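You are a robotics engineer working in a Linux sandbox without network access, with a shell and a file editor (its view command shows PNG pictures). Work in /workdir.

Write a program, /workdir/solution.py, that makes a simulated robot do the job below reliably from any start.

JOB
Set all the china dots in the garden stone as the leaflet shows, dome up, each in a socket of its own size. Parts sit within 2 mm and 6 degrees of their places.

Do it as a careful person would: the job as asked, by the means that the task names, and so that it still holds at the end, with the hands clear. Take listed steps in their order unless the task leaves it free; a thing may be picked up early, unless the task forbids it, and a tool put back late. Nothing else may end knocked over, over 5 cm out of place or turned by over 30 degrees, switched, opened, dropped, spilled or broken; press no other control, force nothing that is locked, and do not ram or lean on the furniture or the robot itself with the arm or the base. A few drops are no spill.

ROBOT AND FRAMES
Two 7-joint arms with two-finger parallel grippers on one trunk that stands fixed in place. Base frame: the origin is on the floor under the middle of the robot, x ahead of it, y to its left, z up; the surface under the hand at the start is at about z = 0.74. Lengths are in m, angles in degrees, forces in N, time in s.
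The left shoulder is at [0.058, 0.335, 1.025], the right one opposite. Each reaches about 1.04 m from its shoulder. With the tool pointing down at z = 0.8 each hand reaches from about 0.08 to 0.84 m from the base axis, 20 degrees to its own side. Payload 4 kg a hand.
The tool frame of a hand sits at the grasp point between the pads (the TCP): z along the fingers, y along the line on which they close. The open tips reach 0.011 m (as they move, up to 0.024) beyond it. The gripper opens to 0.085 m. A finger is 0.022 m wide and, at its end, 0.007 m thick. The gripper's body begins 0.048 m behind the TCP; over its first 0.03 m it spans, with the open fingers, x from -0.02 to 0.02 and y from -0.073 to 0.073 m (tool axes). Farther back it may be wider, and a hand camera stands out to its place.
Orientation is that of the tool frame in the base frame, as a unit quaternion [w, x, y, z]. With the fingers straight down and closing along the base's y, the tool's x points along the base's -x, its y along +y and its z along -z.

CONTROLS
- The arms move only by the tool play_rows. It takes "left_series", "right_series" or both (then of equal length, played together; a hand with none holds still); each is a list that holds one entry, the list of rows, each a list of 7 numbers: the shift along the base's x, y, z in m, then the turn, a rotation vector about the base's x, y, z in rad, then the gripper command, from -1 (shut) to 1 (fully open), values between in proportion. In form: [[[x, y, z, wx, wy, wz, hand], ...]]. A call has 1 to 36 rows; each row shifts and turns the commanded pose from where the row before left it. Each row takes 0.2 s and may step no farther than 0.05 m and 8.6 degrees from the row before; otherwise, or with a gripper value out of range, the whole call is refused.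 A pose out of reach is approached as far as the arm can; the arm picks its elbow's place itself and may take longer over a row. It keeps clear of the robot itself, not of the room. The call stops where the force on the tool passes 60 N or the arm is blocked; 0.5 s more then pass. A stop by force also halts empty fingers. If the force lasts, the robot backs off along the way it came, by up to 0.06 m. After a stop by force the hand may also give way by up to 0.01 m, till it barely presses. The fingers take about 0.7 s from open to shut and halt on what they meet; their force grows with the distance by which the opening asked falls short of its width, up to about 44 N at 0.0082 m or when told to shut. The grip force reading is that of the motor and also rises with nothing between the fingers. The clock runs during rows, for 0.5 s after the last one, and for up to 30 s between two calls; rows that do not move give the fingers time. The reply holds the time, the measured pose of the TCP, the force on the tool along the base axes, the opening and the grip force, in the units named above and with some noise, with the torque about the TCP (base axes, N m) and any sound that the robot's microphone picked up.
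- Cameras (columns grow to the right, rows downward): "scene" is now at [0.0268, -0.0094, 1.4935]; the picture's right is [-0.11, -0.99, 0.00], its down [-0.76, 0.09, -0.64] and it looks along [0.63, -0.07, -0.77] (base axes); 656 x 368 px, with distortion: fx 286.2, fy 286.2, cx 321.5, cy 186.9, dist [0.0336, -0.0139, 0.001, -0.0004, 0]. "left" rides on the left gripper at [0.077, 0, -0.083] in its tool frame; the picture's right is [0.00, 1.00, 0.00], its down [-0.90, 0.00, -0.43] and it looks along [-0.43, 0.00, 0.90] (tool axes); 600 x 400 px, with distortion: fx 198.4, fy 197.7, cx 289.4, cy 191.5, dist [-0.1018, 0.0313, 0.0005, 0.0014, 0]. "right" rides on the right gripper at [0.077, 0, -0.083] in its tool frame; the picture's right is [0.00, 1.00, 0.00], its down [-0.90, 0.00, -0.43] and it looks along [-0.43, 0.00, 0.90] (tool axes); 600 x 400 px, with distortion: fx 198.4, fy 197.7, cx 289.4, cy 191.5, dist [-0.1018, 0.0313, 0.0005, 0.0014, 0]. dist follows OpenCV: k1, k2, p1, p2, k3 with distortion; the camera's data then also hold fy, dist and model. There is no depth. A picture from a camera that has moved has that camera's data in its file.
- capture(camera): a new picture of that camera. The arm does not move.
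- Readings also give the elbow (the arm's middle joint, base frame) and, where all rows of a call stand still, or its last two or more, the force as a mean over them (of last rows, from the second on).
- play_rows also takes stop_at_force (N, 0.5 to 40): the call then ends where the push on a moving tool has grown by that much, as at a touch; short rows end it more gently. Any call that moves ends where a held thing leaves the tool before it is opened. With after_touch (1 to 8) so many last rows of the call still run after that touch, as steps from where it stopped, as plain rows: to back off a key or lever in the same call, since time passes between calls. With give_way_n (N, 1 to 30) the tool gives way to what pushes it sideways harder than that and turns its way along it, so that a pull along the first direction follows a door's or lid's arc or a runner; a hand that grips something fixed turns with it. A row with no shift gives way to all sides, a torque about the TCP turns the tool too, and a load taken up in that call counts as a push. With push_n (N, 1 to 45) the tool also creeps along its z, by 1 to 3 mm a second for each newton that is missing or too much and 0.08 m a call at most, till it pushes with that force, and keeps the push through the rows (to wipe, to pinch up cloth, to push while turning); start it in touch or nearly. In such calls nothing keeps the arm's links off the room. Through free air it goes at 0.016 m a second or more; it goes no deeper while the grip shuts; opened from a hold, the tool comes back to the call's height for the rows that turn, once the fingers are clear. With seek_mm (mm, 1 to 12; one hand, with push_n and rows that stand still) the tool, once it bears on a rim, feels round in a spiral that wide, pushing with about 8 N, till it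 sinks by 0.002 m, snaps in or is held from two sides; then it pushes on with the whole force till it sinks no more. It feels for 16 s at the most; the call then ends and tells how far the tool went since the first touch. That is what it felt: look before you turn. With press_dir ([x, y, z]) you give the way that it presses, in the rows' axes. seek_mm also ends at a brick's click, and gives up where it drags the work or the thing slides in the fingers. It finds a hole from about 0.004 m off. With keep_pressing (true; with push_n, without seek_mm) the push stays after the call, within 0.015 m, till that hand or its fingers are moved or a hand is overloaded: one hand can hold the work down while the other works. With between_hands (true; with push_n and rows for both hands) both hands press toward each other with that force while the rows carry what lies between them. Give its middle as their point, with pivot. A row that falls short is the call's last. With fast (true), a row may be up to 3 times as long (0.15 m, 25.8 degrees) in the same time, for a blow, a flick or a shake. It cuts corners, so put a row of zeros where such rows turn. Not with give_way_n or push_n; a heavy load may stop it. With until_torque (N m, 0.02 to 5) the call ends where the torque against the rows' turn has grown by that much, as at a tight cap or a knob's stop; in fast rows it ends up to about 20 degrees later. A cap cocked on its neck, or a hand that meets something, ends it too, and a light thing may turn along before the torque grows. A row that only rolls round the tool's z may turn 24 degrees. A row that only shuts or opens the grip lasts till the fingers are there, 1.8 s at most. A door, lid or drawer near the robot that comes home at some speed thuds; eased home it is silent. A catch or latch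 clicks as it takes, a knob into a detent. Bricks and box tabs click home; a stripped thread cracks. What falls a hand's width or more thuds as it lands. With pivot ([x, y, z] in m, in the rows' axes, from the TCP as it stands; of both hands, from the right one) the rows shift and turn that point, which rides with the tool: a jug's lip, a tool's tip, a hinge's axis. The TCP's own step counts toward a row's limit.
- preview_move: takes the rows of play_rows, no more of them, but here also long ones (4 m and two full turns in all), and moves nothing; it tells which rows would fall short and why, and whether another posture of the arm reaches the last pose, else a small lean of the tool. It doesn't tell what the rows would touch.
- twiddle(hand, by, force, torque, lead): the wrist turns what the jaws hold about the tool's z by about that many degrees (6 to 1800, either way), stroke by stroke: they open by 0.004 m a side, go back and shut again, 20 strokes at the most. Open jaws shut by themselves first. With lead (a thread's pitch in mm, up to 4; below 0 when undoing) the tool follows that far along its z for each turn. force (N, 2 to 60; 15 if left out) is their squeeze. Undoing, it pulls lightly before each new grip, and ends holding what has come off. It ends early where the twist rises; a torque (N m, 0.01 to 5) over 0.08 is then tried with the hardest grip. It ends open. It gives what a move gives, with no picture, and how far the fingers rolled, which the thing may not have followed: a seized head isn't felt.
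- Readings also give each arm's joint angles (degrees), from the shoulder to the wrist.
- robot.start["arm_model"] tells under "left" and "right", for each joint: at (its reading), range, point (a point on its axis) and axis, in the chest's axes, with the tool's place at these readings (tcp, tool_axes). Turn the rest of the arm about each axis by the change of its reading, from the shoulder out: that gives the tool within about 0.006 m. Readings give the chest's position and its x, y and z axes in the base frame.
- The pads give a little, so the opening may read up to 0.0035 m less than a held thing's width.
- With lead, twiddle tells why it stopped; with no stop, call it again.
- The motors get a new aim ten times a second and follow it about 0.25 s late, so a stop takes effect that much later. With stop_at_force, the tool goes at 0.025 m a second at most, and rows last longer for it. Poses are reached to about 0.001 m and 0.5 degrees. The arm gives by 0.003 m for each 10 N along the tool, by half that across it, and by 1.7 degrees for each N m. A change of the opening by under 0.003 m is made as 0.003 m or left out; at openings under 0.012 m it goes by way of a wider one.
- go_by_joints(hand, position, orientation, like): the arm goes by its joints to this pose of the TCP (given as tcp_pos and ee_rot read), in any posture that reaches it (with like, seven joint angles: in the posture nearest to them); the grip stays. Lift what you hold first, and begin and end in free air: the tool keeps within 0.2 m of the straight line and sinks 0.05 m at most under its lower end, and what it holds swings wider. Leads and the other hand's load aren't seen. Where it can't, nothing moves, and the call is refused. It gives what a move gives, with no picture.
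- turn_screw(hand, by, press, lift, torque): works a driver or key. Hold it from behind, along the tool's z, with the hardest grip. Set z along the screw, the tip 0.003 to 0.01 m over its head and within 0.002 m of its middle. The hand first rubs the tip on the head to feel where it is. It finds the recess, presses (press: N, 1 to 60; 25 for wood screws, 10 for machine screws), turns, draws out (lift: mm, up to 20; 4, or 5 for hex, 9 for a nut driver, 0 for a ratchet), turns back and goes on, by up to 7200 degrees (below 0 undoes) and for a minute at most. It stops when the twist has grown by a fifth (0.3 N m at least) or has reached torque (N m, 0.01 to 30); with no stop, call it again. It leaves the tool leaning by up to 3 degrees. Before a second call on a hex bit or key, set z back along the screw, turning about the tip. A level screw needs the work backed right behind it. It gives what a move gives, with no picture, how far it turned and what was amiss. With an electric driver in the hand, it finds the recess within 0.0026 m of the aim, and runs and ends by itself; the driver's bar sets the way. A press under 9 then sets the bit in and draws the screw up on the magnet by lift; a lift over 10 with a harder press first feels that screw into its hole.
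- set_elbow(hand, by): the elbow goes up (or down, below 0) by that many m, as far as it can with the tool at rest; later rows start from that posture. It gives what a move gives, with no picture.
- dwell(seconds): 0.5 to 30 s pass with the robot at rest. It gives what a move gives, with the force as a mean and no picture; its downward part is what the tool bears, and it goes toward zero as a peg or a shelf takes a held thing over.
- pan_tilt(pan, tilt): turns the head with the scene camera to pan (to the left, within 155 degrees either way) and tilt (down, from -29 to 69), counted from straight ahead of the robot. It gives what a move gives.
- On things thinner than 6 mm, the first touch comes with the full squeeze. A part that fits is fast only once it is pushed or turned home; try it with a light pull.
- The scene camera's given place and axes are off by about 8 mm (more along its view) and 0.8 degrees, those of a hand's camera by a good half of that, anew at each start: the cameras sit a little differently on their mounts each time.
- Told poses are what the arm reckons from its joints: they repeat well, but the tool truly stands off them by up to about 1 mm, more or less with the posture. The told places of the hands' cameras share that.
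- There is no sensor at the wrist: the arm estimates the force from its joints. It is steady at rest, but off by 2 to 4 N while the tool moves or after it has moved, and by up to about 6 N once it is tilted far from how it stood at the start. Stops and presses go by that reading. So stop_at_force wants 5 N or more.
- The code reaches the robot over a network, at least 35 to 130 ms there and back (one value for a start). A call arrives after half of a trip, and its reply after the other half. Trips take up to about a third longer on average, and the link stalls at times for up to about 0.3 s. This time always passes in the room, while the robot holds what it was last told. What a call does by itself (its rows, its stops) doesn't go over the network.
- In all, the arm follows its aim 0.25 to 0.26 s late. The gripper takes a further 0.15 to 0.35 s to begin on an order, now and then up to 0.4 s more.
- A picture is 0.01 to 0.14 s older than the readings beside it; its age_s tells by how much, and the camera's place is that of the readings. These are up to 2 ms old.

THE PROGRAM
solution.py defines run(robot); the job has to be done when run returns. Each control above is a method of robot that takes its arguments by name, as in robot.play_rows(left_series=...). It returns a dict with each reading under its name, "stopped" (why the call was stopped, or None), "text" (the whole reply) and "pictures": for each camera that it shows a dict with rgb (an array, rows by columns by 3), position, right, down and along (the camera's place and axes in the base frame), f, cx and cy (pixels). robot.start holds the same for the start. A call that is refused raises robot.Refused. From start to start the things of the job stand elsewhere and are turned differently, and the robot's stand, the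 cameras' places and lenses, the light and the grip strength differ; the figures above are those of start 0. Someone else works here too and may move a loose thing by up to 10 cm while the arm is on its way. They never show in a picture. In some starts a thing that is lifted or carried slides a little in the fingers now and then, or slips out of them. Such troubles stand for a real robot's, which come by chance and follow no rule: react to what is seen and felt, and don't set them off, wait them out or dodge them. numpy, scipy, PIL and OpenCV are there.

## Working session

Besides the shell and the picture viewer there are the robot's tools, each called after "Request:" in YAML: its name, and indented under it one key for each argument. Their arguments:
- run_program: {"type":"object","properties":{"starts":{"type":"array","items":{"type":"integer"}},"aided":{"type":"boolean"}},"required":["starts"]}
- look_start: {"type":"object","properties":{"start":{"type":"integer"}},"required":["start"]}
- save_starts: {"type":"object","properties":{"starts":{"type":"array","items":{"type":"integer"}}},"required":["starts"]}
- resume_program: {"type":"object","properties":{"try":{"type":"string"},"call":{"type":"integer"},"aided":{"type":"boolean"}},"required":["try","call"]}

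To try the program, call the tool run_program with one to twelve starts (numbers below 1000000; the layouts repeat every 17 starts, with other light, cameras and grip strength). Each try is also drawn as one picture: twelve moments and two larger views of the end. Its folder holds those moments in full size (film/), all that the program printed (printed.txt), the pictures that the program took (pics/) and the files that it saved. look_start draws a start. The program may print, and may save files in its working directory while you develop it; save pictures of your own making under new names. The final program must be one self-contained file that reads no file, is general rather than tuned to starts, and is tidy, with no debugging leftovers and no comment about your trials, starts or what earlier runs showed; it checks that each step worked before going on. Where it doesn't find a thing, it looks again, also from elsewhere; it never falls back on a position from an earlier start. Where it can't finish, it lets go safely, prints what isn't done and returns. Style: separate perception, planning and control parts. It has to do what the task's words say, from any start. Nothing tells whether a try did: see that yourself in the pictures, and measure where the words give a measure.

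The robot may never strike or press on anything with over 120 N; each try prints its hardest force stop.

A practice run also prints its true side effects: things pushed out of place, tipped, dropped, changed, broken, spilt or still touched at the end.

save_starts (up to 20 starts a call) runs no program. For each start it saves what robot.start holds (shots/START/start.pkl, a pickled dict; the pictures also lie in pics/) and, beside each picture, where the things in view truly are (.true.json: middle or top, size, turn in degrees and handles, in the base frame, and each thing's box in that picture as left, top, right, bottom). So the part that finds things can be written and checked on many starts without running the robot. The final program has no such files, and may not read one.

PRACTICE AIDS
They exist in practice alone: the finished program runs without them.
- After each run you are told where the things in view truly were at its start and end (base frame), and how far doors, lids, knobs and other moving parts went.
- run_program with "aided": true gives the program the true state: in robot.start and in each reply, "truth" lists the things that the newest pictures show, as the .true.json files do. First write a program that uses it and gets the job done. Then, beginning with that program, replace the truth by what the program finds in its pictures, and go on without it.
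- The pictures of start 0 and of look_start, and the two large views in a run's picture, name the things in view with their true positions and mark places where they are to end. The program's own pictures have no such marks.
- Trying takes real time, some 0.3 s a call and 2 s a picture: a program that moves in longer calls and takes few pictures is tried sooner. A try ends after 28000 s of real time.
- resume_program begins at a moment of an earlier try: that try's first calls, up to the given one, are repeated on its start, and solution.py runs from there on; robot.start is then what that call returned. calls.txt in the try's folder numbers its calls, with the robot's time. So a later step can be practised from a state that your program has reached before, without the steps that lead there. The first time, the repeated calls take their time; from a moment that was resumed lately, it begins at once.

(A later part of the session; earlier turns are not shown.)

```bash
cd /workdir && cat src/a_model.py src/c_dots.py
```

```text
"""Set the china dots in the garden stone, dome up, in the leaflet's order (largest first).

Parts of this file: model, perception, planning, control, and the job that uses them.
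Lengths are in m, angles in degrees, places in the robot's base frame unless said otherwise.
"""
from copy import copy
from dataclasses import dataclass, field, replace
from functools import cached_property, lru_cache
from itertools import islice, product

import cv2
import numpy as np
from scipy.spatial.transform import Rotation

# ======================================================================================
# Model: the kit, the work place and the robot's hands
# ======================================================================================

MM = 0.001
UP = np.array([0.0, 0.0, 1.0])


def mirrored(*quarter):
    """Rows (x, y, value) of a pattern with two mirror axes, from one quarter of it in mm."""
    rows = {(sx * x * MM, sy * y * MM, value) for x, y, value in quarter for sx in (1, -1) for sy in (1, -1)}
    return np.array(sorted(rows))


# Dots by size, in the order of the leaflet's steps: a plain shank under a shallow dome.
SIZE_NAMES = ("largest", "large", "medium", "small", "smallest")
RADII = np.array([12.0, 10.3, 8.8, 7.6, 6.5]) * MM
SHANK = 18.3 * MM
DOME_RISE = 0.4                         # of the radius
FOOT_CHAMFER = 0.8 * MM

# The stone's frame: origin in the middle of its top, y along its length, x away from the robot.
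STONE_HALF = np.array([0.106, 0.165])
PAINTED_DISCS = mirrored((0, 0, 31.5 * MM), (72.3, 0, 18.7 * MM), (0, 86.7, 25.6 * MM), (40.1, 16.6, 8.4 * MM),
                         (16.6, 40.1, 8.4 * MM), (51.9, 44.9, 7.9 * MM))
SOCKETS = mirrored((0, 128.7, 0), (25.9, 117.6, 1), (38.3, 95.9, 2), (37.0, 73.5, 3), (27.1, 56.2, 4))
PAINT_RISE = 0.4 * MM
SOCKET_DEPTH = 8.0 * MM

# What surrounds the stone, in its frame, as (x from, x to, y from, y to).
BOARD = (-0.12, 0.18, -0.40, 0.40)
TABLE = (-0.385, 0.40, -0.63, 0.63)
LEAFLET = (0.194, 0.40, -0.22, 0.22)
LEAFLET_HEIGHT, LEAFLET_SLOPE = 0.32, 0.2
SIDE_WALL_Y = -0.65
BOARD_BELOW_STONE = 28.0 * MM
TABLE_BELOW_STONE = 37.0 * MM
NOMINAL_TABLE_Z = 0.74

HANDS = ("left", "right")
OUTWARD = {"left": 1.0, "right": -1.0}
SHOULDERS = {hand: np.array([0.058, 0.335 * OUTWARD[hand], 1.025]) for hand in HANDS}
UPPER_ARM, FOREARM, TCP_TO_WRIST = 0.421, 0.314, 0.309
CAMERA_IN_TOOL = np.array([0.077, 0.0, -0.083])
FULL_OPENING = 0.085
FINGER_HALF_WIDTH = 11.0 * MM


def unit(vector):
    return vector / np.linalg.norm(vector, axis=-1, keepdims=True)


def heading(angle):
    """The level unit vector at this angle from the base's x."""
    return np.array([np.cos(np.radians(angle)), np.sin(np.radians(angle)), 0.0])


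def azimuth(vector):
    return float(np.degrees(np.arctan2(vector[1], vector[0])))


def wrapped(angle):
    return (angle + 180.0) % 360.0 - 180.0


def angle_between(first, second):
    return float(np.degrees(np.arccos(np.clip(unit(first) @ unit(second), -1.0, 1.0))))


def level_distance(first, second):
    return float(np.hypot(*(first - second)[:2]))


def about_z(angle):
    return np.column_stack([heading(angle), heading(angle + 90.0), UP])


def across(axis):
    """Two unit vectors at right angles to a unit axis and to each other."""
    first = unit(np.cross(axis, UP if abs(axis[2]) < 0.9 else heading(0.0)))
    return first, np.cross(axis, first)


def tip_reach(opening):
    """How far the finger tips stand beyond the TCP: they swing on links."""
    link = 56.8 * MM
    return 24.0 * MM - link + np.sqrt(link ** 2 - (opening / 2 - 5.4 * MM) ** 2)


def box_points(x, y, z, pitch=1.0):
    """Points that fill a box, given by its three spans, at most a pitch apart."""
    spans = [np.linspace(low, high, int(np.ceil(abs(high - low) / pitch)) + 1) for low, high in (x, y, z)]
    return np.stack(np.meshgrid(*spans), axis=-1).reshape(-1, 3)


def loft(sections, pitch):
    """Points of a solid through sections (z, half width along x, y from, y to), from its front end back."""
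    sections = np.array(sections)
    heights = np.linspace(sections[0, 0], sections[-1, 0], int(np.ceil(np.ptp(sections[:, 0]) / pitch)) + 1)
    half, inner, outer = (np.interp(-heights, -sections[:, 0], column) for column in sections.T[1:])
    return np.vstack([box_points((-w, w), (a, b), (z, z), pitch) for z, w, a, b in zip(heights, half, inner, outer)])


@lru_cache(maxsize=64)
def gripper_solids(opening, play=0.0):
    """The fingers, their links and the palm as convex sets of points in the tool's frame.

    They take in the room that each finger needs to open by a further play.
    """
    tip, pad, out, half = tip_reach(opening), opening / 2, opening / 2 + play, FINGER_HALF_WIDTH
    finger = loft([(tip, half, pad, out + 0.0075), (tip - 0.008, half, pad, out + 0.0075),
                   (tip - 0.016, half, pad, out + 0.013), (tip - 0.036, half, pad, out + 0.017)], 4.5 * MM)
    links = loft([(tip - 0.039, 0.017, pad, out + 0.02), (tip - 0.048, 0.017, pad, out + 0.032),
                  (-0.065, 0.017, 0.008, 0.073), (-0.08, 0.017, 0.005, 0.073)], 0.018)
    palm = box_points((-0.0375, 0.0375), (-0.043, 0.043), (-0.08, -0.064), 0.019)
    return [solid * [1, side, 1] for solid in (finger, links) for side in (1, -1)] + [palm]


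@lru_cache(maxsize=64)
def hand_points(opening, play):
    """All of a hand, with its camera and wrist, as points in the tool's frame."""
    camera = box_points((0.05, 0.105), (-0.065, 0.065), (-0.12, -0.07), 0.019)
    wrist = box_points((-0.05, 0.05), (-0.05, 0.05), (-TCP_TO_WRIST - 0.05, -0.11), 0.05)
    return np.vstack([*gripper_solids(opening, play), camera, wrist])


@dataclass(frozen=True)
class Pose:
    """A tool pose with the closing line level.

    yaw is the way the hand camera faces, not wrapped, so that it also tells the way round for
    the wrist. lean is the fingers' angle from straight down towards that side.
    """
    position: np.ndarray
    yaw: float
    lean: float = 0.0

    @cached_property
    def axes(self):
        (cos_yaw, sin_yaw, _), (cos_lean, sin_lean, _) = heading(self.yaw), heading(self.lean)
        return np.array([[-cos_yaw * cos_lean, -sin_yaw, cos_yaw * sin_lean],
                         [-sin_yaw * cos_lean, cos_yaw, sin_yaw * sin_lean],
                         [-sin_lean, 0.0, -cos_lean]])

    @classmethod
    def bringing(cls, point_in_tool, place, yaw, lean):
        """The pose with this yaw and lean that brings a point of the tool to a place."""
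        return cls(place - cls(place, yaw, lean).axes @ point_in_tool, yaw, lean)

    def to_base(self, points_in_tool):
        return points_in_tool @ self.axes.T + self.position

    def shifted(self, shift):
        return replace(self, position=self.position + shift)

    def at_height(self, z):
        return self.shifted((z - self.position[2]) * UP)

    def towards(self, other, part):
        return Pose(self.position + part * (other.position - self.position),
                    self.yaw + part * (other.yaw - self.yaw), self.lean + part * (other.lean - self.lean))


PARKED = {hand: Pose(np.array([0.47, 0.35 * OUTWARD[hand], 0.98]), 30.0 * OUTWARD[hand]) for hand in HANDS}
PARKED_JOINTS = [-20.0, 21.0, -22.0, 97.0, 9.0, 63.0, 149.0]


@dataclass(frozen=True)
class StonePose:
    origin: np.ndarray
    yaw: float

    def to_base(self, local):
        return local @ about_z(self.yaw).T + self.origin

    def to_local(self, points):
        return (points - self.origin) @ about_z(self.yaw)

    def socket(self, index):
        """The middle of a socket's mouth."""
        return self.to_base(np.array([*SOCKETS[index, :2], 0.0]))


@dataclass(eq=False)
class Dot:
    middle: np.ndarray                  # of the shank
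    axis: np.ndarray                    # from the foot to the dome
    size: int
    doubt: float = np.inf               # of the best look at it so far
    failed: list = field(default_factory=list)      # (hand, pose) of the picks that came to nothing
    turns: int = 0                      # how often the job has turned to it

    @property
    def radius(self):
        return RADII[self.size]

    @property
    def foot(self):
        return self.middle - self.axis * SHANK / 2

    @property
    def tilt(self):
        return angle_between(self.axis, UP)

    def profile(self, radius=None):
        """The dot's outline from its foot to its top, as (heights over its middle, radii)."""
        radius = radius or self.radius
        rings = [(-SHANK / 2 - 0.02 * MM, 0.0), (-SHANK / 2, radius - FOOT_CHAMFER), (FOOT_CHAMFER - SHANK / 2, radius)]
        rings += [(SHANK / 2 + part * DOME_RISE * radius, np.sqrt(1 - part ** 2) * radius) for part in np.linspace(0, 1, 5)]
        return np.array(rings).T

    def become(self, seen, doubt):
        self.middle, self.axis, self.size, self.doubt = seen.middle, seen.axis, seen.size, doubt

    def moved(self, axes, shift):
        return replace(self, middle=axes @ self.middle + shift, axis=axes @ self.axis)


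def dot_surface(dot):
    """Rings of points on a dot."""
    angles = np.linspace(0, 2 * np.pi, 36, endpoint=False)[:, None]
    first, second = across(dot.axis)
    circle = np.cos(angles) * first + np.sin(angles) * second
    return np.vstack([dot.middle + up * dot.axis + wide * circle for up, wide in dot.profile().T[1:]])


def in_box(local, box, margin=0.0):
    x, y = local[..., 0], local[..., 1]
    return (x > box[0] - margin) & (x < box[1] + margin) & (y > box[2] - margin) & (y < box[3] + margin)


def in_discs(local, discs, radii):
    return (np.linalg.norm(local[..., None, :2] - discs[:, :2], axis=-1) < radii).any(axis=-1)


def on_stone(local, margin=0.0):
    return np.linalg.norm(local[..., :2] / (STONE_HALF + margin), axis=-1) < 1.0


def resting_height(ground, axis, radius):
    """The height of a dot's middle where it touches level ground."""
    cos, sin = axis[2], np.hypot(*axis[:2])
    return ground + SHANK / 2 * abs(cos) + radius * np.hypot(sin, DOME_RISE * min(cos, 0.0))


@dataclass
class Bench:
    """What is known of the work place. frame is the stone's pose when it was first seen."""
    frame: StonePose
    stone: StonePose
    loose: list = field(default_factory=list)
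    filled: set = field(default_factory=set)

    def height(self, points, margin=0.0):
        """The height under points, with the board and the stone grown by a margin."""
        below = np.where(in_box(self.frame.to_local(points), BOARD, margin), BOARD_BELOW_STONE, TABLE_BELOW_STONE)
        return self.stone.origin[2] - below * ~on_stone(self.stone.to_local(points), margin)

    def heights_near(self, point, margin=6 * MM):
        """The heights that a dot near a point may rest on, from the lowest up."""
        return sorted({float(self.height(point, m)) for m in (-margin, 0.0, margin)})

    def socket_at(self, point, within):
        """The socket whose middle is within some distance of a point, or None."""
        distances = np.linalg.norm(self.stone.to_local(point)[:2] - SOCKETS[:, :2], axis=1)
        return int(distances.argmin()) if distances.min() < within else None

    def seated(self, socket):
        """The dot as it sits in this socket."""
        middle = self.stone.socket(socket) + (SHANK / 2 - SOCKET_DEPTH) * UP
        return Dot(middle, UP, int(SOCKETS[socket, 2]))

    def seat_of(self, dot):
        """The socket that a dot sits in as it should, or None."""
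        socket = self.socket_at(dot.middle, 1.7 * MM)
        seated = socket is not None and self.seated(socket)
        fits = seated and dot.size == seated.size and dot.tilt < 6.0 and abs(dot.middle[2] - seated.middle[2]) < 2.5 * MM
        return socket if fits else None

    def dots(self):
        return self.loose + [self.seated(socket) for socket in self.filled]

    def free_sockets(self, size=None):
        return [socket for socket, row in enumerate(SOCKETS) if size in (None, row[2]) and socket not in self.filled]

    def surplus(self, size):
        """How many more loose dots of a size are known than there are sockets for."""
        return sum(dot.size == size for dot in self.loose) - len(self.free_sockets(size))

    def is_on_stone(self, dot):
        return dot.middle[2] > self.stone.origin[2]

    def is_on_paint(self, dot):
        return self.is_on_stone(dot) and in_discs(self.stone.to_local(dot.middle), PAINTED_DISCS, PAINTED_DISCS[:, 2])

# ---- the dots ------------------------------------------------------------------------

def blueness(view):
    """Blue against yellow, whatever the light: china lies between the wood and the stone."""
    logs = np.log(cv2.GaussianBlur(view.rgb, (0, 0), 0.6) + 4.0)
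    return logs[..., 2] - 0.5 * (logs[..., 0] + logs[..., 1])


@dataclass(eq=False)
class Sighting:
    """A white blob in a view that may be a dot."""
    view: View
    place: np.ndarray
    radius: float

    @property
    def slant(self):
        return float(self.view.slant(self.place))

    @property
    def doubt(self):
        """Grows with the distance and the slant that the blob is seen from."""
        return float(np.linalg.norm(self.place - self.view.origin) * np.hypot(1.0, self.slant))

    def miss(self, point):
        """How far a point lies from the line of sight."""
        return float(np.linalg.norm(np.cross(unit(self.place - self.view.origin), point - self.view.origin)))


PITCH = 1.25 * MM
STEEPEST_SLANT = 1.25


def rectified(view, z):
    """A grid on the level z under the camera: (points, their pixels, slants, whether seen well)."""
    foot = np.array([*view.origin[:2], z])
    grid = level_grid(foot, min(STEEPEST_SLANT * (view.origin[2] - z) + 0.03, 0.36), PITCH)
    pixels = view.project(grid)
    return grid, pixels, view.slant(grid), view.shows(pixels)


def disc_kernel(diameter):
    return cv2.getStructuringElement(cv2.MORPH_ELLIPSE, (2 * round(diameter / PITCH / 2) + 1,) * 2)


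def sight_dots_on_wood(view, bench):
    """Blobs that are whiter than the wood round them."""
    grid, pixels, slant, seen = rectified(view, bench.stone.origin[2] - BOARD_BELOW_STONE + 0.015)
    blue = sample(blueness(view), pixels)
    light = np.log(np.maximum(sample(view.grey, pixels), 8.0))
    local = bench.frame.to_local(grid)
    stone_top = np.array([[*(STONE_HALF * heading(a)[:2]), 0.0] for a in range(0, 360, 10)])
    stone = bench.stone.to_base(np.vstack([stone_top, stone_top - BOARD_BELOW_STONE * UP]))
    wood = seen & in_box(local, TABLE, -0.012) & ~in_box(local, LEAFLET, -0.002) & view.without([stone]).shows(pixels, 0.0)
    blue = np.where(wood, blue, 1.0).astype(np.float32)
    ground = cv2.dilate(cv2.erode(cv2.GaussianBlur(blue, (0, 0), 0.8), disc_kernel(0.032)), disc_kernel(0.032))
    whiter = np.clip(blue - ground, 0.0, 0.4) * wood * (ground < 0.5)
    smooth = cv2.GaussianBlur(whiter, (0, 0), 3 * MM / PITCH)
    tops = (smooth >= cv2.dilate(smooth, disc_kernel(0.02))) & (smooth > 0.135) & (slant < STEEPEST_SLANT)
    sightings = []
    for i, j in zip(*np.nonzero(tops)):
< truncated lines 371-458 >
...p.float32), None, fx=1 + fine, fy=1 + fine)

    def draw(self, dot, radius):
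        """The dot's shading layers, by casting rays at the paraboloids through its rings; the first is its mask."""
        frame = np.column_stack([*across(dot.axis), dot.axis])
        eye = (self.eye - dot.middle) @ frame
        near = self.rays @ unit(dot.middle - self.eye) > 1 - 0.5 * ((radius + 7 * MM) / np.linalg.norm(eye)) ** 2
        rays = self.rays[near] @ frame
        heights, radii = dot.profile(radius)
        flare = np.diff(radii ** 2) / np.diff(heights)
        a = rays[:, 0] ** 2 + rays[:, 1] ** 2 + 1e-9
        b = rays[:, :2] @ eye[:2] - np.outer(flare / 2, rays[:, 2])
        c = eye[:2] @ eye[:2] - radii[:-1] ** 2 - flare * (eye[2] - heights[:-1])
        root = np.sqrt(np.maximum(b * b - np.outer(c, a), 0.0))
        enter, leave = (-b - root) / a, (-b + root) / a
        points = eye + rays * enter.max(axis=0)[:, None]
        up = points @ frame[2]
        hit = (enter.max(axis=0) < leave.min(axis=0)) & (dot.middle[2] + up > self.floor - 0.5 * MM)
        x, y, z = frame @ unit(np.column_stack([2 * points[hit, :2], -flare[enter[:, hit].argmax(axis=0)]])).T
        near[near] = hit
        layers = np.zeros((*near.shape, 8), np.float32)
        layers[near] = np.column_stack([np.ones(len(z)), 1 - z, x, y, z * (1 - z), x * z, y * z, up[hit] / SHANK * (1 - z)])
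        return layers

    def soften(self, layers):
        return cv2.GaussianBlur(cv2.resize(layers, self.seen.shape[:2], interpolation=cv2.INTER_AREA), (0, 0), self.softness)

    def ground(self, images, bare, weight):
        """The smooth ground that best accounts for images where it is bare."""
        sums = cv2.GaussianBlur(weight * bare * np.dstack([bare, images]), (0, 0), self.ground_blur)
        return sums[..., 1:] / (sums[..., :1] + 1e-3)

    def mix(self, layers, images, weight, pull=0.0):
        """The mix of the layers that best accounts for images."""
        weighted = (layers * weight).reshape(-1, layers.shape[2]).T
        return np.linalg.solve(weighted @ layers.reshape(weighted.shape[1], -1) + self.stiffness,
                               weighted @ images.reshape(weighted.shape[1], -1) + pull).astype(np.float32)

    def compare(self, dot, radius, nudged=()):
        """How a drawing differs from the picture: (cost at each pixel, the dot's mask, normal equations).

        The equations are for steps in the ways that nudged shows: for each, a (dot, radius) back and ahead.
        """
        layers = self.soften(self.draw(dot, radius))
        bare, both, weight = 1 - layers[..., :1], np.dstack([self.image, layers]), self.seen
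        for _ in range(2):
            grounds = self.ground(both, bare, weight)
            image, shades = np.split(both - bare * grounds, [2], axis=2)
            shading = self.mix(shades, image, weight, self.stiffness @ self.usual)
            misses = image - shades @ shading
            square = np.sum(misses ** 2, axis=2, keepdims=True)
            weight = self.seen / (1 + square)
        oddness = np.trace((shading - self.usual).T @ self.stiffness @ (shading - self.usual))
        costs = self.seen * np.log1p(square) + oddness * (1 - bare) / (np.sum(1 - bare) + 1e-3)
        if not nudged:
            return costs, 1 - bare, None
        paint = np.column_stack([shading, np.eye(8, dtype=np.float32)[0]])
        behind = grounds[..., :2] - grounds[..., 2:] @ shading
        changes = [self.soften((self.draw(*ahead) - self.draw(*back)) @ paint / 2) for back, ahead in nudged]
        slopes = np.dstack([change[..., :2] - change[..., 2:] * behind for change in changes])
        slopes -= bare * self.ground(slopes, bare, weight)
        left, right = (terms.reshape(-1, terms.shape[2] // 2, 2) for terms in
                       (slopes * weight, np.dstack([slopes - shades @ self.mix(shades, slopes, weight), misses])))
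        return costs, 1 - bare, np.tensordot(left, right, axes=([0, 2], [0, 2]))

    def likeness(self, dot):
        """How much of what stands out from the ground in a dot's place is accounted for by that dot, up to 1."""
        costs, mask, _ = self.compare(dot, dot.radius)
        without = self.compare(replace(dot, middle=dot.middle - UP), dot.radius)[0]
        seen = np.sum(mask * self.seen) / (np.sum(mask) + 1.0)
        return float(min(1.3 * seen, 1.0) * np.sum(without - costs) / (np.sum(without[mask > 0.02]) + 10.0))


# How far a dot may stray from a first guess: its middle (x, y, z in mm), its axis (sideways and
# upward, in degrees) and its radius (mm). NUDGES are small steps in the same terms.
STANDING, LYING = (9, 9, 0.7, 0, 0, 3), (9, 9, 0.7, 30, 0, 3)
ON_ITS_DOME, COCKED = (9, 9, 0.7, 20, 20, 3), (9, 9, 6, 40, 40, 3)
NUDGES = np.array([0.6, 0.6, 0.6, 3.0, 3.0, 0.4])
LEAST_LIKENESS = 0.4


@dataclass
class DotFit:
    """An account of a dot that rests on a level ground in one of the ways above."""
    dot: Dot
    radius: float                       # as it is seen, which need not be that of its size
    ground: float
    rest: tuple
    above: float = 0.0                  # how far it is seen over that ground
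    cost: float = np.inf
    likeness: float = 0.0               # in the view where it is least

    @classmethod
    def in_line(cls, sighting, ground, axis, rest):
        """A first guess, with the dot's bright upper part in the line of sight."""
        radius, upper = float(np.clip(sighting.radius, RADII[-1], RADII[0])), 0.4 * SHANK * abs(axis[2])
        eye, ray = sighting.view.origin, sighting.place - sighting.view.origin
        middle = eye + ray * (resting_height(ground, axis, radius) + upper - eye[2]) / ray[2] - upper * UP
        return cls(Dot(middle, axis, 0), radius, ground, rest)

    def end_for_end(self):
        dot = replace(self.dot, middle=self.dot.middle + 0.25 * self.radius * self.dot.axis, axis=-self.dot.axis)
        return replace(self, dot=dot, rest=ON_ITS_DOME if self.rest is STANDING else self.rest)

    def is_like(self, other):
        return (self.ground, self.rest) == (other.ground, other.rest) and abs(self.dot.axis @ other.dot.axis) > 0.94

    def refined(self, patches, rounds=8, sized=False):
        """This account, moved till its drawing best matches all patches; if sized, with the radius of its size."""
        sideways, upward = across(self.dot.axis)

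        def dot_at(y):
            axis = unit(self.dot.axis + np.tan(np.radians(y[3])) * sideways + np.tan(np.radians(y[4])) * upward)
            radius = max(y[5], 4.0) * MM
            middle = y[:3] * MM + resting_height(self.ground, axis, radius) * UP
            return Dot(middle, axis, int(np.abs(RADII - radius).argmin())), radius

        def cost_at(y):
            return sum(patch.compare(*dot_at(y))[0].sum() for patch in patches) + prior @ ((y - home) / NUDGES)[free] ** 2

        home = np.array([*self.dot.middle[:2], 0.0, 0.0, 0.0, self.dot.radius if sized else self.radius]) / MM
        free = np.nonzero(self.rest[:5] if sized else self.rest)[0]
        nudges, prior = np.diag(NUDGES)[free], 30.0 * (NUDGES[free] / np.take(self.rest, free)) ** 2
        x = home + self.above / MM * np.eye(6)[2]
        cost = cost_at(x)
        for _ in range(rounds):
            nudged = [(dot_at(x - nudge), dot_at(x + nudge)) for nudge in nudges]
            equations = sum(patch.compare(*dot_at(x), nudged)[2] for patch in patches)
            step = np.linalg.solve(equations[:, :-1] + np.diag(prior), equations[:, -1] - prior * ((x - home) / NUDGES)[free])
            trials = [x + np.clip(times * step, -6.0, 6.0) @ nudges for times in (1.0, 2.5)]
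            lower, better = min(((cost_at(trial), trial) for trial in trials), key=lambda entry: entry[0])
            gain = cost - lower
            if gain > 0.0:
                cost, x = lower, better
            if gain < 2.0:
                break
        return DotFit(*dot_at(x), self.ground, self.rest, x[2] * MM, float(cost))


def gleam(view, dot):
    """Evidence (-1 to 2) that a dot's upper end is its dome: that mirrors the lamps, while the foot looks even."""
    x, y, _ = level_grid(np.zeros(3), 0.7, 0.08).reshape(-1, 3).T
    x, y = (part[np.hypot(x, y) < 0.68] for part in (x, y))
    end = dot.middle + dot.axis * (SHANK / 2 + 0.3 * dot.radius if dot.axis[2] > 0 else -SHANK / 2)
    pixels = view.project(end + dot.radius * np.column_stack([x, y]) @ np.array(across(dot.axis)))
    light = sample(cv2.GaussianBlur(view.grey, (0, 0), 0.5), pixels[:, None])[:, 0]
    smooth = np.column_stack([x ** 0, x, y, x * x, x * y, y * y])
    uneven = np.std(light - smooth @ np.linalg.lstsq(smooth, light, rcond=None)[0]) / (light.mean() + 8.0)
    overexposed = light.mean() > 230.0
    return float(np.clip((uneven - 0.011) / 0.006, 0.0 if overexposed else -1.0, 2.0) * view.shows(pixels, 1.0).all())


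def likeliest(fits, views):
    """The fit that matches best, with the gleam of an upper end counted in. A cocked dot has to be plain."""
    def odds(fit):
        shine = np.round(0.7 * fit.dot.axis[2]) * sum(gleam(view, fit.dot) for view in views)
        return fit.cost - 15.0 * shine + 50.0 * len(views) * (fit.rest is COCKED)

    return min(fits, key=odds)


def is_white(view, bench, dot):
    """Whether the top of a dot on the stone is nearly as light as the stone's paint."""
    top = sample(view.grey, view.project(level_grid(dot.middle + SHANK / 2 * UP, 3 * MM, MM)))
    paint = sample(view.grey, view.project(bench.stone.to_base(RIM_POINTS - 3 * MM * RIM_OUTWARD))[:, None])
    return np.median(top) > 0.3 * np.percentile(paint, 75)


def first_guesses(bench, sighting):
    """The ways that a sighted dot may stand or lie, also in or across a socket."""
    grounds = bench.heights_near(sighting.place)
    ways = [(ground, UP, STANDING) for ground in grounds]
    ways += [(ground, heading(angle), LYING) for ground in grounds for angle in range(0, 180, 45)]
    if bench.socket_at(sighting.place, 20 * MM) is not None:
        ways.append((grounds[0] - SOCKET_DEPTH, UP, STANDING))
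        ways += [(grounds[0] - SOCKET_DEPTH / 2, unit(heading(angle) + 0.8 * UP), COCKED) for angle in range(0, 360, 45)]
    return [DotFit.in_line(sighting, *way) for way in ways]


def fit_dot(bench, sighting, views):
    """The best account of a sighted dot in these views: its size, its place, and how it stands or lies.

    It takes two views to tell that a dot stands on its dome.
    """
    def ranked(fits):
        return sorted(fits, key=lambda fit: fit.cost)

    floor = bench.heights_near(sighting.place)[0]
    coarse, fine = ([Patch(view, sighting.place, floor, detail) for view in views] for detail in (False, True))
    rough = []
    for fit in ranked(guess.refined(coarse, 6) for guess in first_guesses(bench, sighting)):
        if sum(other.rest is fit.rest for other in rough) < 2 and not any(fit.is_like(other) for other in rough):
            rough.append(fit)
    rough += [fit.end_for_end().refined(coarse, 3) for fit in rough if len(views) > 1 or fit.rest is not STANDING]
    close = ranked(fit.refined(fine) for fit in rough)
    best = likeliest([fit.refined(fine, 4, sized=True) for fit in close[:4]], views)
    if len(views) > 1:
        cocked = replace(best, rest=COCKED).refined(coarse, sized=True).refined(fine, sized=True)
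        best = likeliest([best, cocked], views)
    best.likeness = min(patch.likeness(best.dot) for patch in coarse)
    return best


def update_dots(bench, views, in_hand=0):
    """Bring the list of loose dots up to date with what the views show; returns their sightings.

    White on white paint is too faint to be sure of: it counts as a new dot only while one is missing.
    """
    missing = len(bench.dots()) + in_hand < len(SOCKETS)
    sightings = [s for view in views for s in sight_dots_on_wood(view, bench) + sight_dots_on_stone(view, bench)]
    sightings.sort(key=lambda s: s.doubt)

    def gone(dot):
        in_plain_view = any(view.slant(dot.middle) < 0.8 and view.shows(view.project(dot.middle), 20.0) for view in views)
        return in_plain_view and all(s.miss(dot.middle) > 12 * MM for s in sightings)

    bench.loose = [dot for dot in bench.loose if not gone(dot)]
    for sighting in sightings:
        known = min(bench.loose, key=lambda dot: sighting.miss(dot.middle), default=None)
        if known and sighting.miss(known.middle) > known.radius + 4 * MM:
            known = None
        whole = sighting.view.shows(sighting.view.project(sighting.place), 15.0)
        if known and (sighting.doubt > 0.85 * known.doubt or not whole):
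            continue
        alike = [s.view for s in sightings if s.miss(sighting.place) < 12 * MM and s.doubt < 1.5 * sighting.doubt]
        fit = fit_dot(bench, sighting, alike[:2])
        others = [dot for dot in bench.dots() if dot is not known]
        credible = fit.likeness > LEAST_LIKENESS or bench.is_on_paint(fit.dot) and (known or missing)
        if credible and all(np.linalg.norm(fit.dot.middle - dot.middle) > 11 * MM for dot in others):
            if known is None:
                known = fit.dot
                bench.loose.append(known)
            known.become(fit.dot, sighting.doubt if whole else np.inf)
    return sightings


def foot_offset(view, dot, way):
    """How far along a level way a held dot's foot is seen from where it should be; None if it isn't seen.

    The dark mouth of a socket has to lie behind the foot.
    """
    points, normals = silhouette(view, dot_surface(dot), 72)
    on_foot = ((points - dot.foot) @ dot.axis < 1.2 * FOOT_CHAMFER) & view.shows(view.project(points), 1.5)
    if on_foot.sum() < 5:
        return None
    shifts = np.arange(-6.0, 6.01, 0.1) * MM
    pixels = view.project(points[on_foot] + shifts[:, None, None] * way)
    inside, outside = (np.log(sample(view.grey, pixels + side * normals[on_foot]).clip(0) + 8.0) for side in (-0.7, 0.7))
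    falls = np.clip(inside - outside, -0.2, 1.0).mean(axis=1)
    return float(shifts[falls.argmax()]) if falls.max() > 0.12 else None


def sits_in_socket(views, bench, socket):
    """Whether views show a dot in this socket, straight, fully down and with its dome up."""
    seated, top = bench.seated(socket), bench.stone.origin[2]
    others = [dot_surface(bench.seated(other)) for other in bench.filled - {socket}]
    views = [view.without(others) for view in views]
    coarse, patches = ([Patch(view, seated.middle + SHANK / 4 * UP, top, fine) for view in views] for fine in (False, True))
    guess = DotFit(seated, seated.radius, top - SOCKET_DEPTH, STANDING)
    upright, inverted = (fit.refined(coarse, sized=True).refined(patches, sized=True) for fit in (guess, guess.end_for_end()))
    inverted.cost += 45.0 * len(views)
    dot = likeliest([upright, inverted], views).dot
    return (bench.seat_of(dot) == socket and all(patch.likeness(dot) > LEAST_LIKENESS for patch in coarse)
            and all(is_white(view, bench, dot) for view in views))
```

```bash
cd /workdir && sed -n 55,155p src/c_dots.py
```

```text
    blue = np.where(wood, blue, 1.0).astype(np.float32)
    ground = cv2.dilate(cv2.erode(cv2.GaussianBlur(blue, (0, 0), 0.8), disc_kernel(0.032)), disc_kernel(0.032))
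    whiter = np.clip(blue - ground, 0.0, 0.4) * wood * (ground < 0.5)
    smooth = cv2.GaussianBlur(whiter, (0, 0), 3 * MM / PITCH)
    tops = (smooth >= cv2.dilate(smooth, disc_kernel(0.02))) & (smooth > 0.135) & (slant < STEEPEST_SLANT)
    sightings = []
    for i, j in zip(*np.nonzero(tops)):
        near = np.s_[max(i - 24, 0):i + 25, max(j - 24, 0):j + 25]
        mask = cv2.morphologyEx((whiter[near] > 0.45 * smooth[i, j]).astype(np.uint8), cv2.MORPH_OPEN, disc_kernel(0.006))
        labels = cv2.connectedComponents(mask)[1]
        label = labels[i - near[0].start, j - near[1].start]
        if not label:
            continue
        blob = labels == label
        area = blob.sum() * PITCH ** 2
        sweep = 0.5 * SHANK * slant[i, j]
        radius = (np.sqrt(sweep ** 2 + np.pi * area) - sweep) / np.pi
        brighter = np.percentile(light[near][blob], 80) - np.median(light[near][wood[near]])
        place = grid[near][blob].mean(axis=0)
        known = any(np.linalg.norm(other.place - place) < 4 * MM for other in sightings)
        if 3 * MM < radius < 18 * MM and brighter > -0.12 and not known:
            sightings.append(Sighting(view, place, float(radius)))
    return sightings


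def sight_dots_on_stone(view, bench):
    """Blobs that are white where the stone should be bare, or shaded where it should be even paint."""
    grid = level_grid(bench.stone.origin, STONE_HALF[1], PITCH)
    pixels, local = view.project(grid), bench.stone.to_local(grid)
    seen = view.without([dot_surface(bench.seated(socket)) for socket in bench.filled]).shows(pixels, 2.0)
    seen &= on_stone(local, -6 * MM) & (view.slant(grid) < STEEPEST_SLANT)
    bare = seen & ~in_discs(local, PAINTED_DISCS, PAINTED_DISCS[:, 2] + 2.5 * MM)
    paint = seen & in_discs(local, PAINTED_DISCS, PAINTED_DISCS[:, 2] - 3 * MM)
    if bare.sum() < 1000:
        return []
    light, blue = np.log(np.maximum(sample(view.grey, pixels), 8.0)), sample(blueness(view), pixels)
    white = bare & (light > np.median(light[bare]) + 0.3) & (blue < np.median(blue[bare]) - 0.15)
    white = cv2.morphologyEx(white.astype(np.uint8), cv2.MORPH_OPEN, disc_kernel(0.004))
    lightest = cv2.dilate(light * paint, disc_kernel(0.024))
    shaded = paint & (cv2.erode(np.where(lightest > 0, lightest, 9), disc_kernel(0.024)) - light > 0.1)
    count, labels = cv2.connectedComponents(cv2.dilate(white | shaded, disc_kernel(0.007)))
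    sightings = []
    for label in range(1, count):
        blob = grid[(labels == label) & (white | shaded).astype(bool)]
        if len(blob) * PITCH ** 2 > 30 * MM ** 2:
            middle, radius = cv2.minEnclosingCircle((blob[:, :2] / MM).astype(np.float32))
            place = view.on_level(view.project(np.append(middle, blob[0, 2] / MM) * MM), bench.stone.origin[2] + 0.012)
            sightings.append(Sighting(view, place, 0.75 * radius * MM))
    return sightings


def silhouette(view, surface, count=48):
    """Evenly spread points of a convex surface on its outline: (points, outward normals in the picture)."""
    pixels = view.project(surface)
    corners = cv2.convexHull(pixels.astype(np.float32), returnPoints=False)[:, 0]
    corners = np.append(corners, corners[0])
    sides = np.diff(pixels[corners], axis=0)
    run = np.concatenate([[0.0], np.cumsum(np.linalg.norm(sides, axis=1))])
    at = (np.arange(count) + 0.5) / count * run[-1]
    side = np.searchsorted(run, at) - 1
    part = ((at - run[side]) / (run[side + 1] - run[side]))[:, None]
    points = surface[corners[side]] * (1 - part) + surface[corners[side + 1]] * part
    normals = unit(sides[side])[:, ::-1] * [1.0, -1.0]
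    return points, normals * np.sign(np.sum(normals * (pixels[corners[side]] - pixels.mean(axis=0))))


class Patch:
    """The part of a view round a place, to be compared with drawings of a dot.

    A drawing is a mix of shading layers in front of a smooth ground; both are fitted to the picture.
    """
    # China's sides take on the ground's colour: each layer's usual share of the first one, and its spread.
    SHARES = np.array([0.0, -0.65, 0.0, 0.0, 0.0, 0.0, 0.0, 0.15])
    SPREADS = np.array([10.0, 0.25, 0.2, 0.2, 0.25, 0.15, 0.15, 0.2])
    # In pixels, the blurs against grain, of the lens and of the ground; then the share of the contrast that may be amiss.
    FINE, COARSE = (0.5, 0.92, 2.0, 0.12), (1.5, 1.7, 5.0, 0.25)

    def __init__(self, view, place, floor, fine=True):
        self.eye, self.floor = view.origin, floor
        grain, self.softness, self.ground_blur, tolerance = self.FINE if fine else self.COARSE
        centre, beside = view.project(place), np.array(across(unit(place - view.origin)))
        half = round(24 * np.linalg.norm(view.project(place + MM * beside) - centre, axis=1).max())
        pixels = np.round(centre) + np.stack(np.meshgrid(*[np.arange(-half, half + 1.0)] * 2), axis=-1)
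        self.seen = view.shows(pixels, 1.5).astype(np.float32)[..., None]
        rgb = cv2.GaussianBlur(sample(view.rgb, pixels), (0, 0), grain)
        yellow, blue = rgb[..., :2].mean(axis=2), rgb[..., 2]
        image = np.dstack([yellow, 3.0 * np.median(yellow) * blue / (yellow + 8.0)])
        ring = self.seen * (np.abs(np.linalg.norm(pixels - centre, axis=2, keepdims=True) / half - 0.7) < 0.15) + 1e-6
        ground = np.sum(image * ring, axis=(0, 1)) / ring.sum()
        noise = tolerance * np.percentile(self.seen[..., 0] * np.linalg.norm(image - ground, axis=2), 97) + 0.1
        self.image = ((image - ground) / noise).astype(np.float32)
        departures = (np.eye(8) - np.outer(self.SHARES, np.eye(8)[0])) * tolerance / self.SPREADS[:, None]
        self.stiffness = 8.0 * departures.T @ departures
        self.usual = np.outer(np.eye(8)[1], [-0.17 * ground[0] / noise, 0.0])
        self.rays = cv2.resize(view.rays(pixels).astype(np.float32), None, fx=1 + fine, fy=1 + fine)

    def draw(self, dot, radius):
        """The dot's shading layers, by casting rays at the paraboloids through its rings; the first is its mask."""
        frame = np.column_stack([*across(dot.axis), dot.axis])
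        eye = (self.eye - dot.middle) @ frame
        near = self.rays @ unit(dot.middle - self.eye) > 1 - 0.5 * ((radius + 7 * MM) / np.linalg.norm(eye)) ** 2
```

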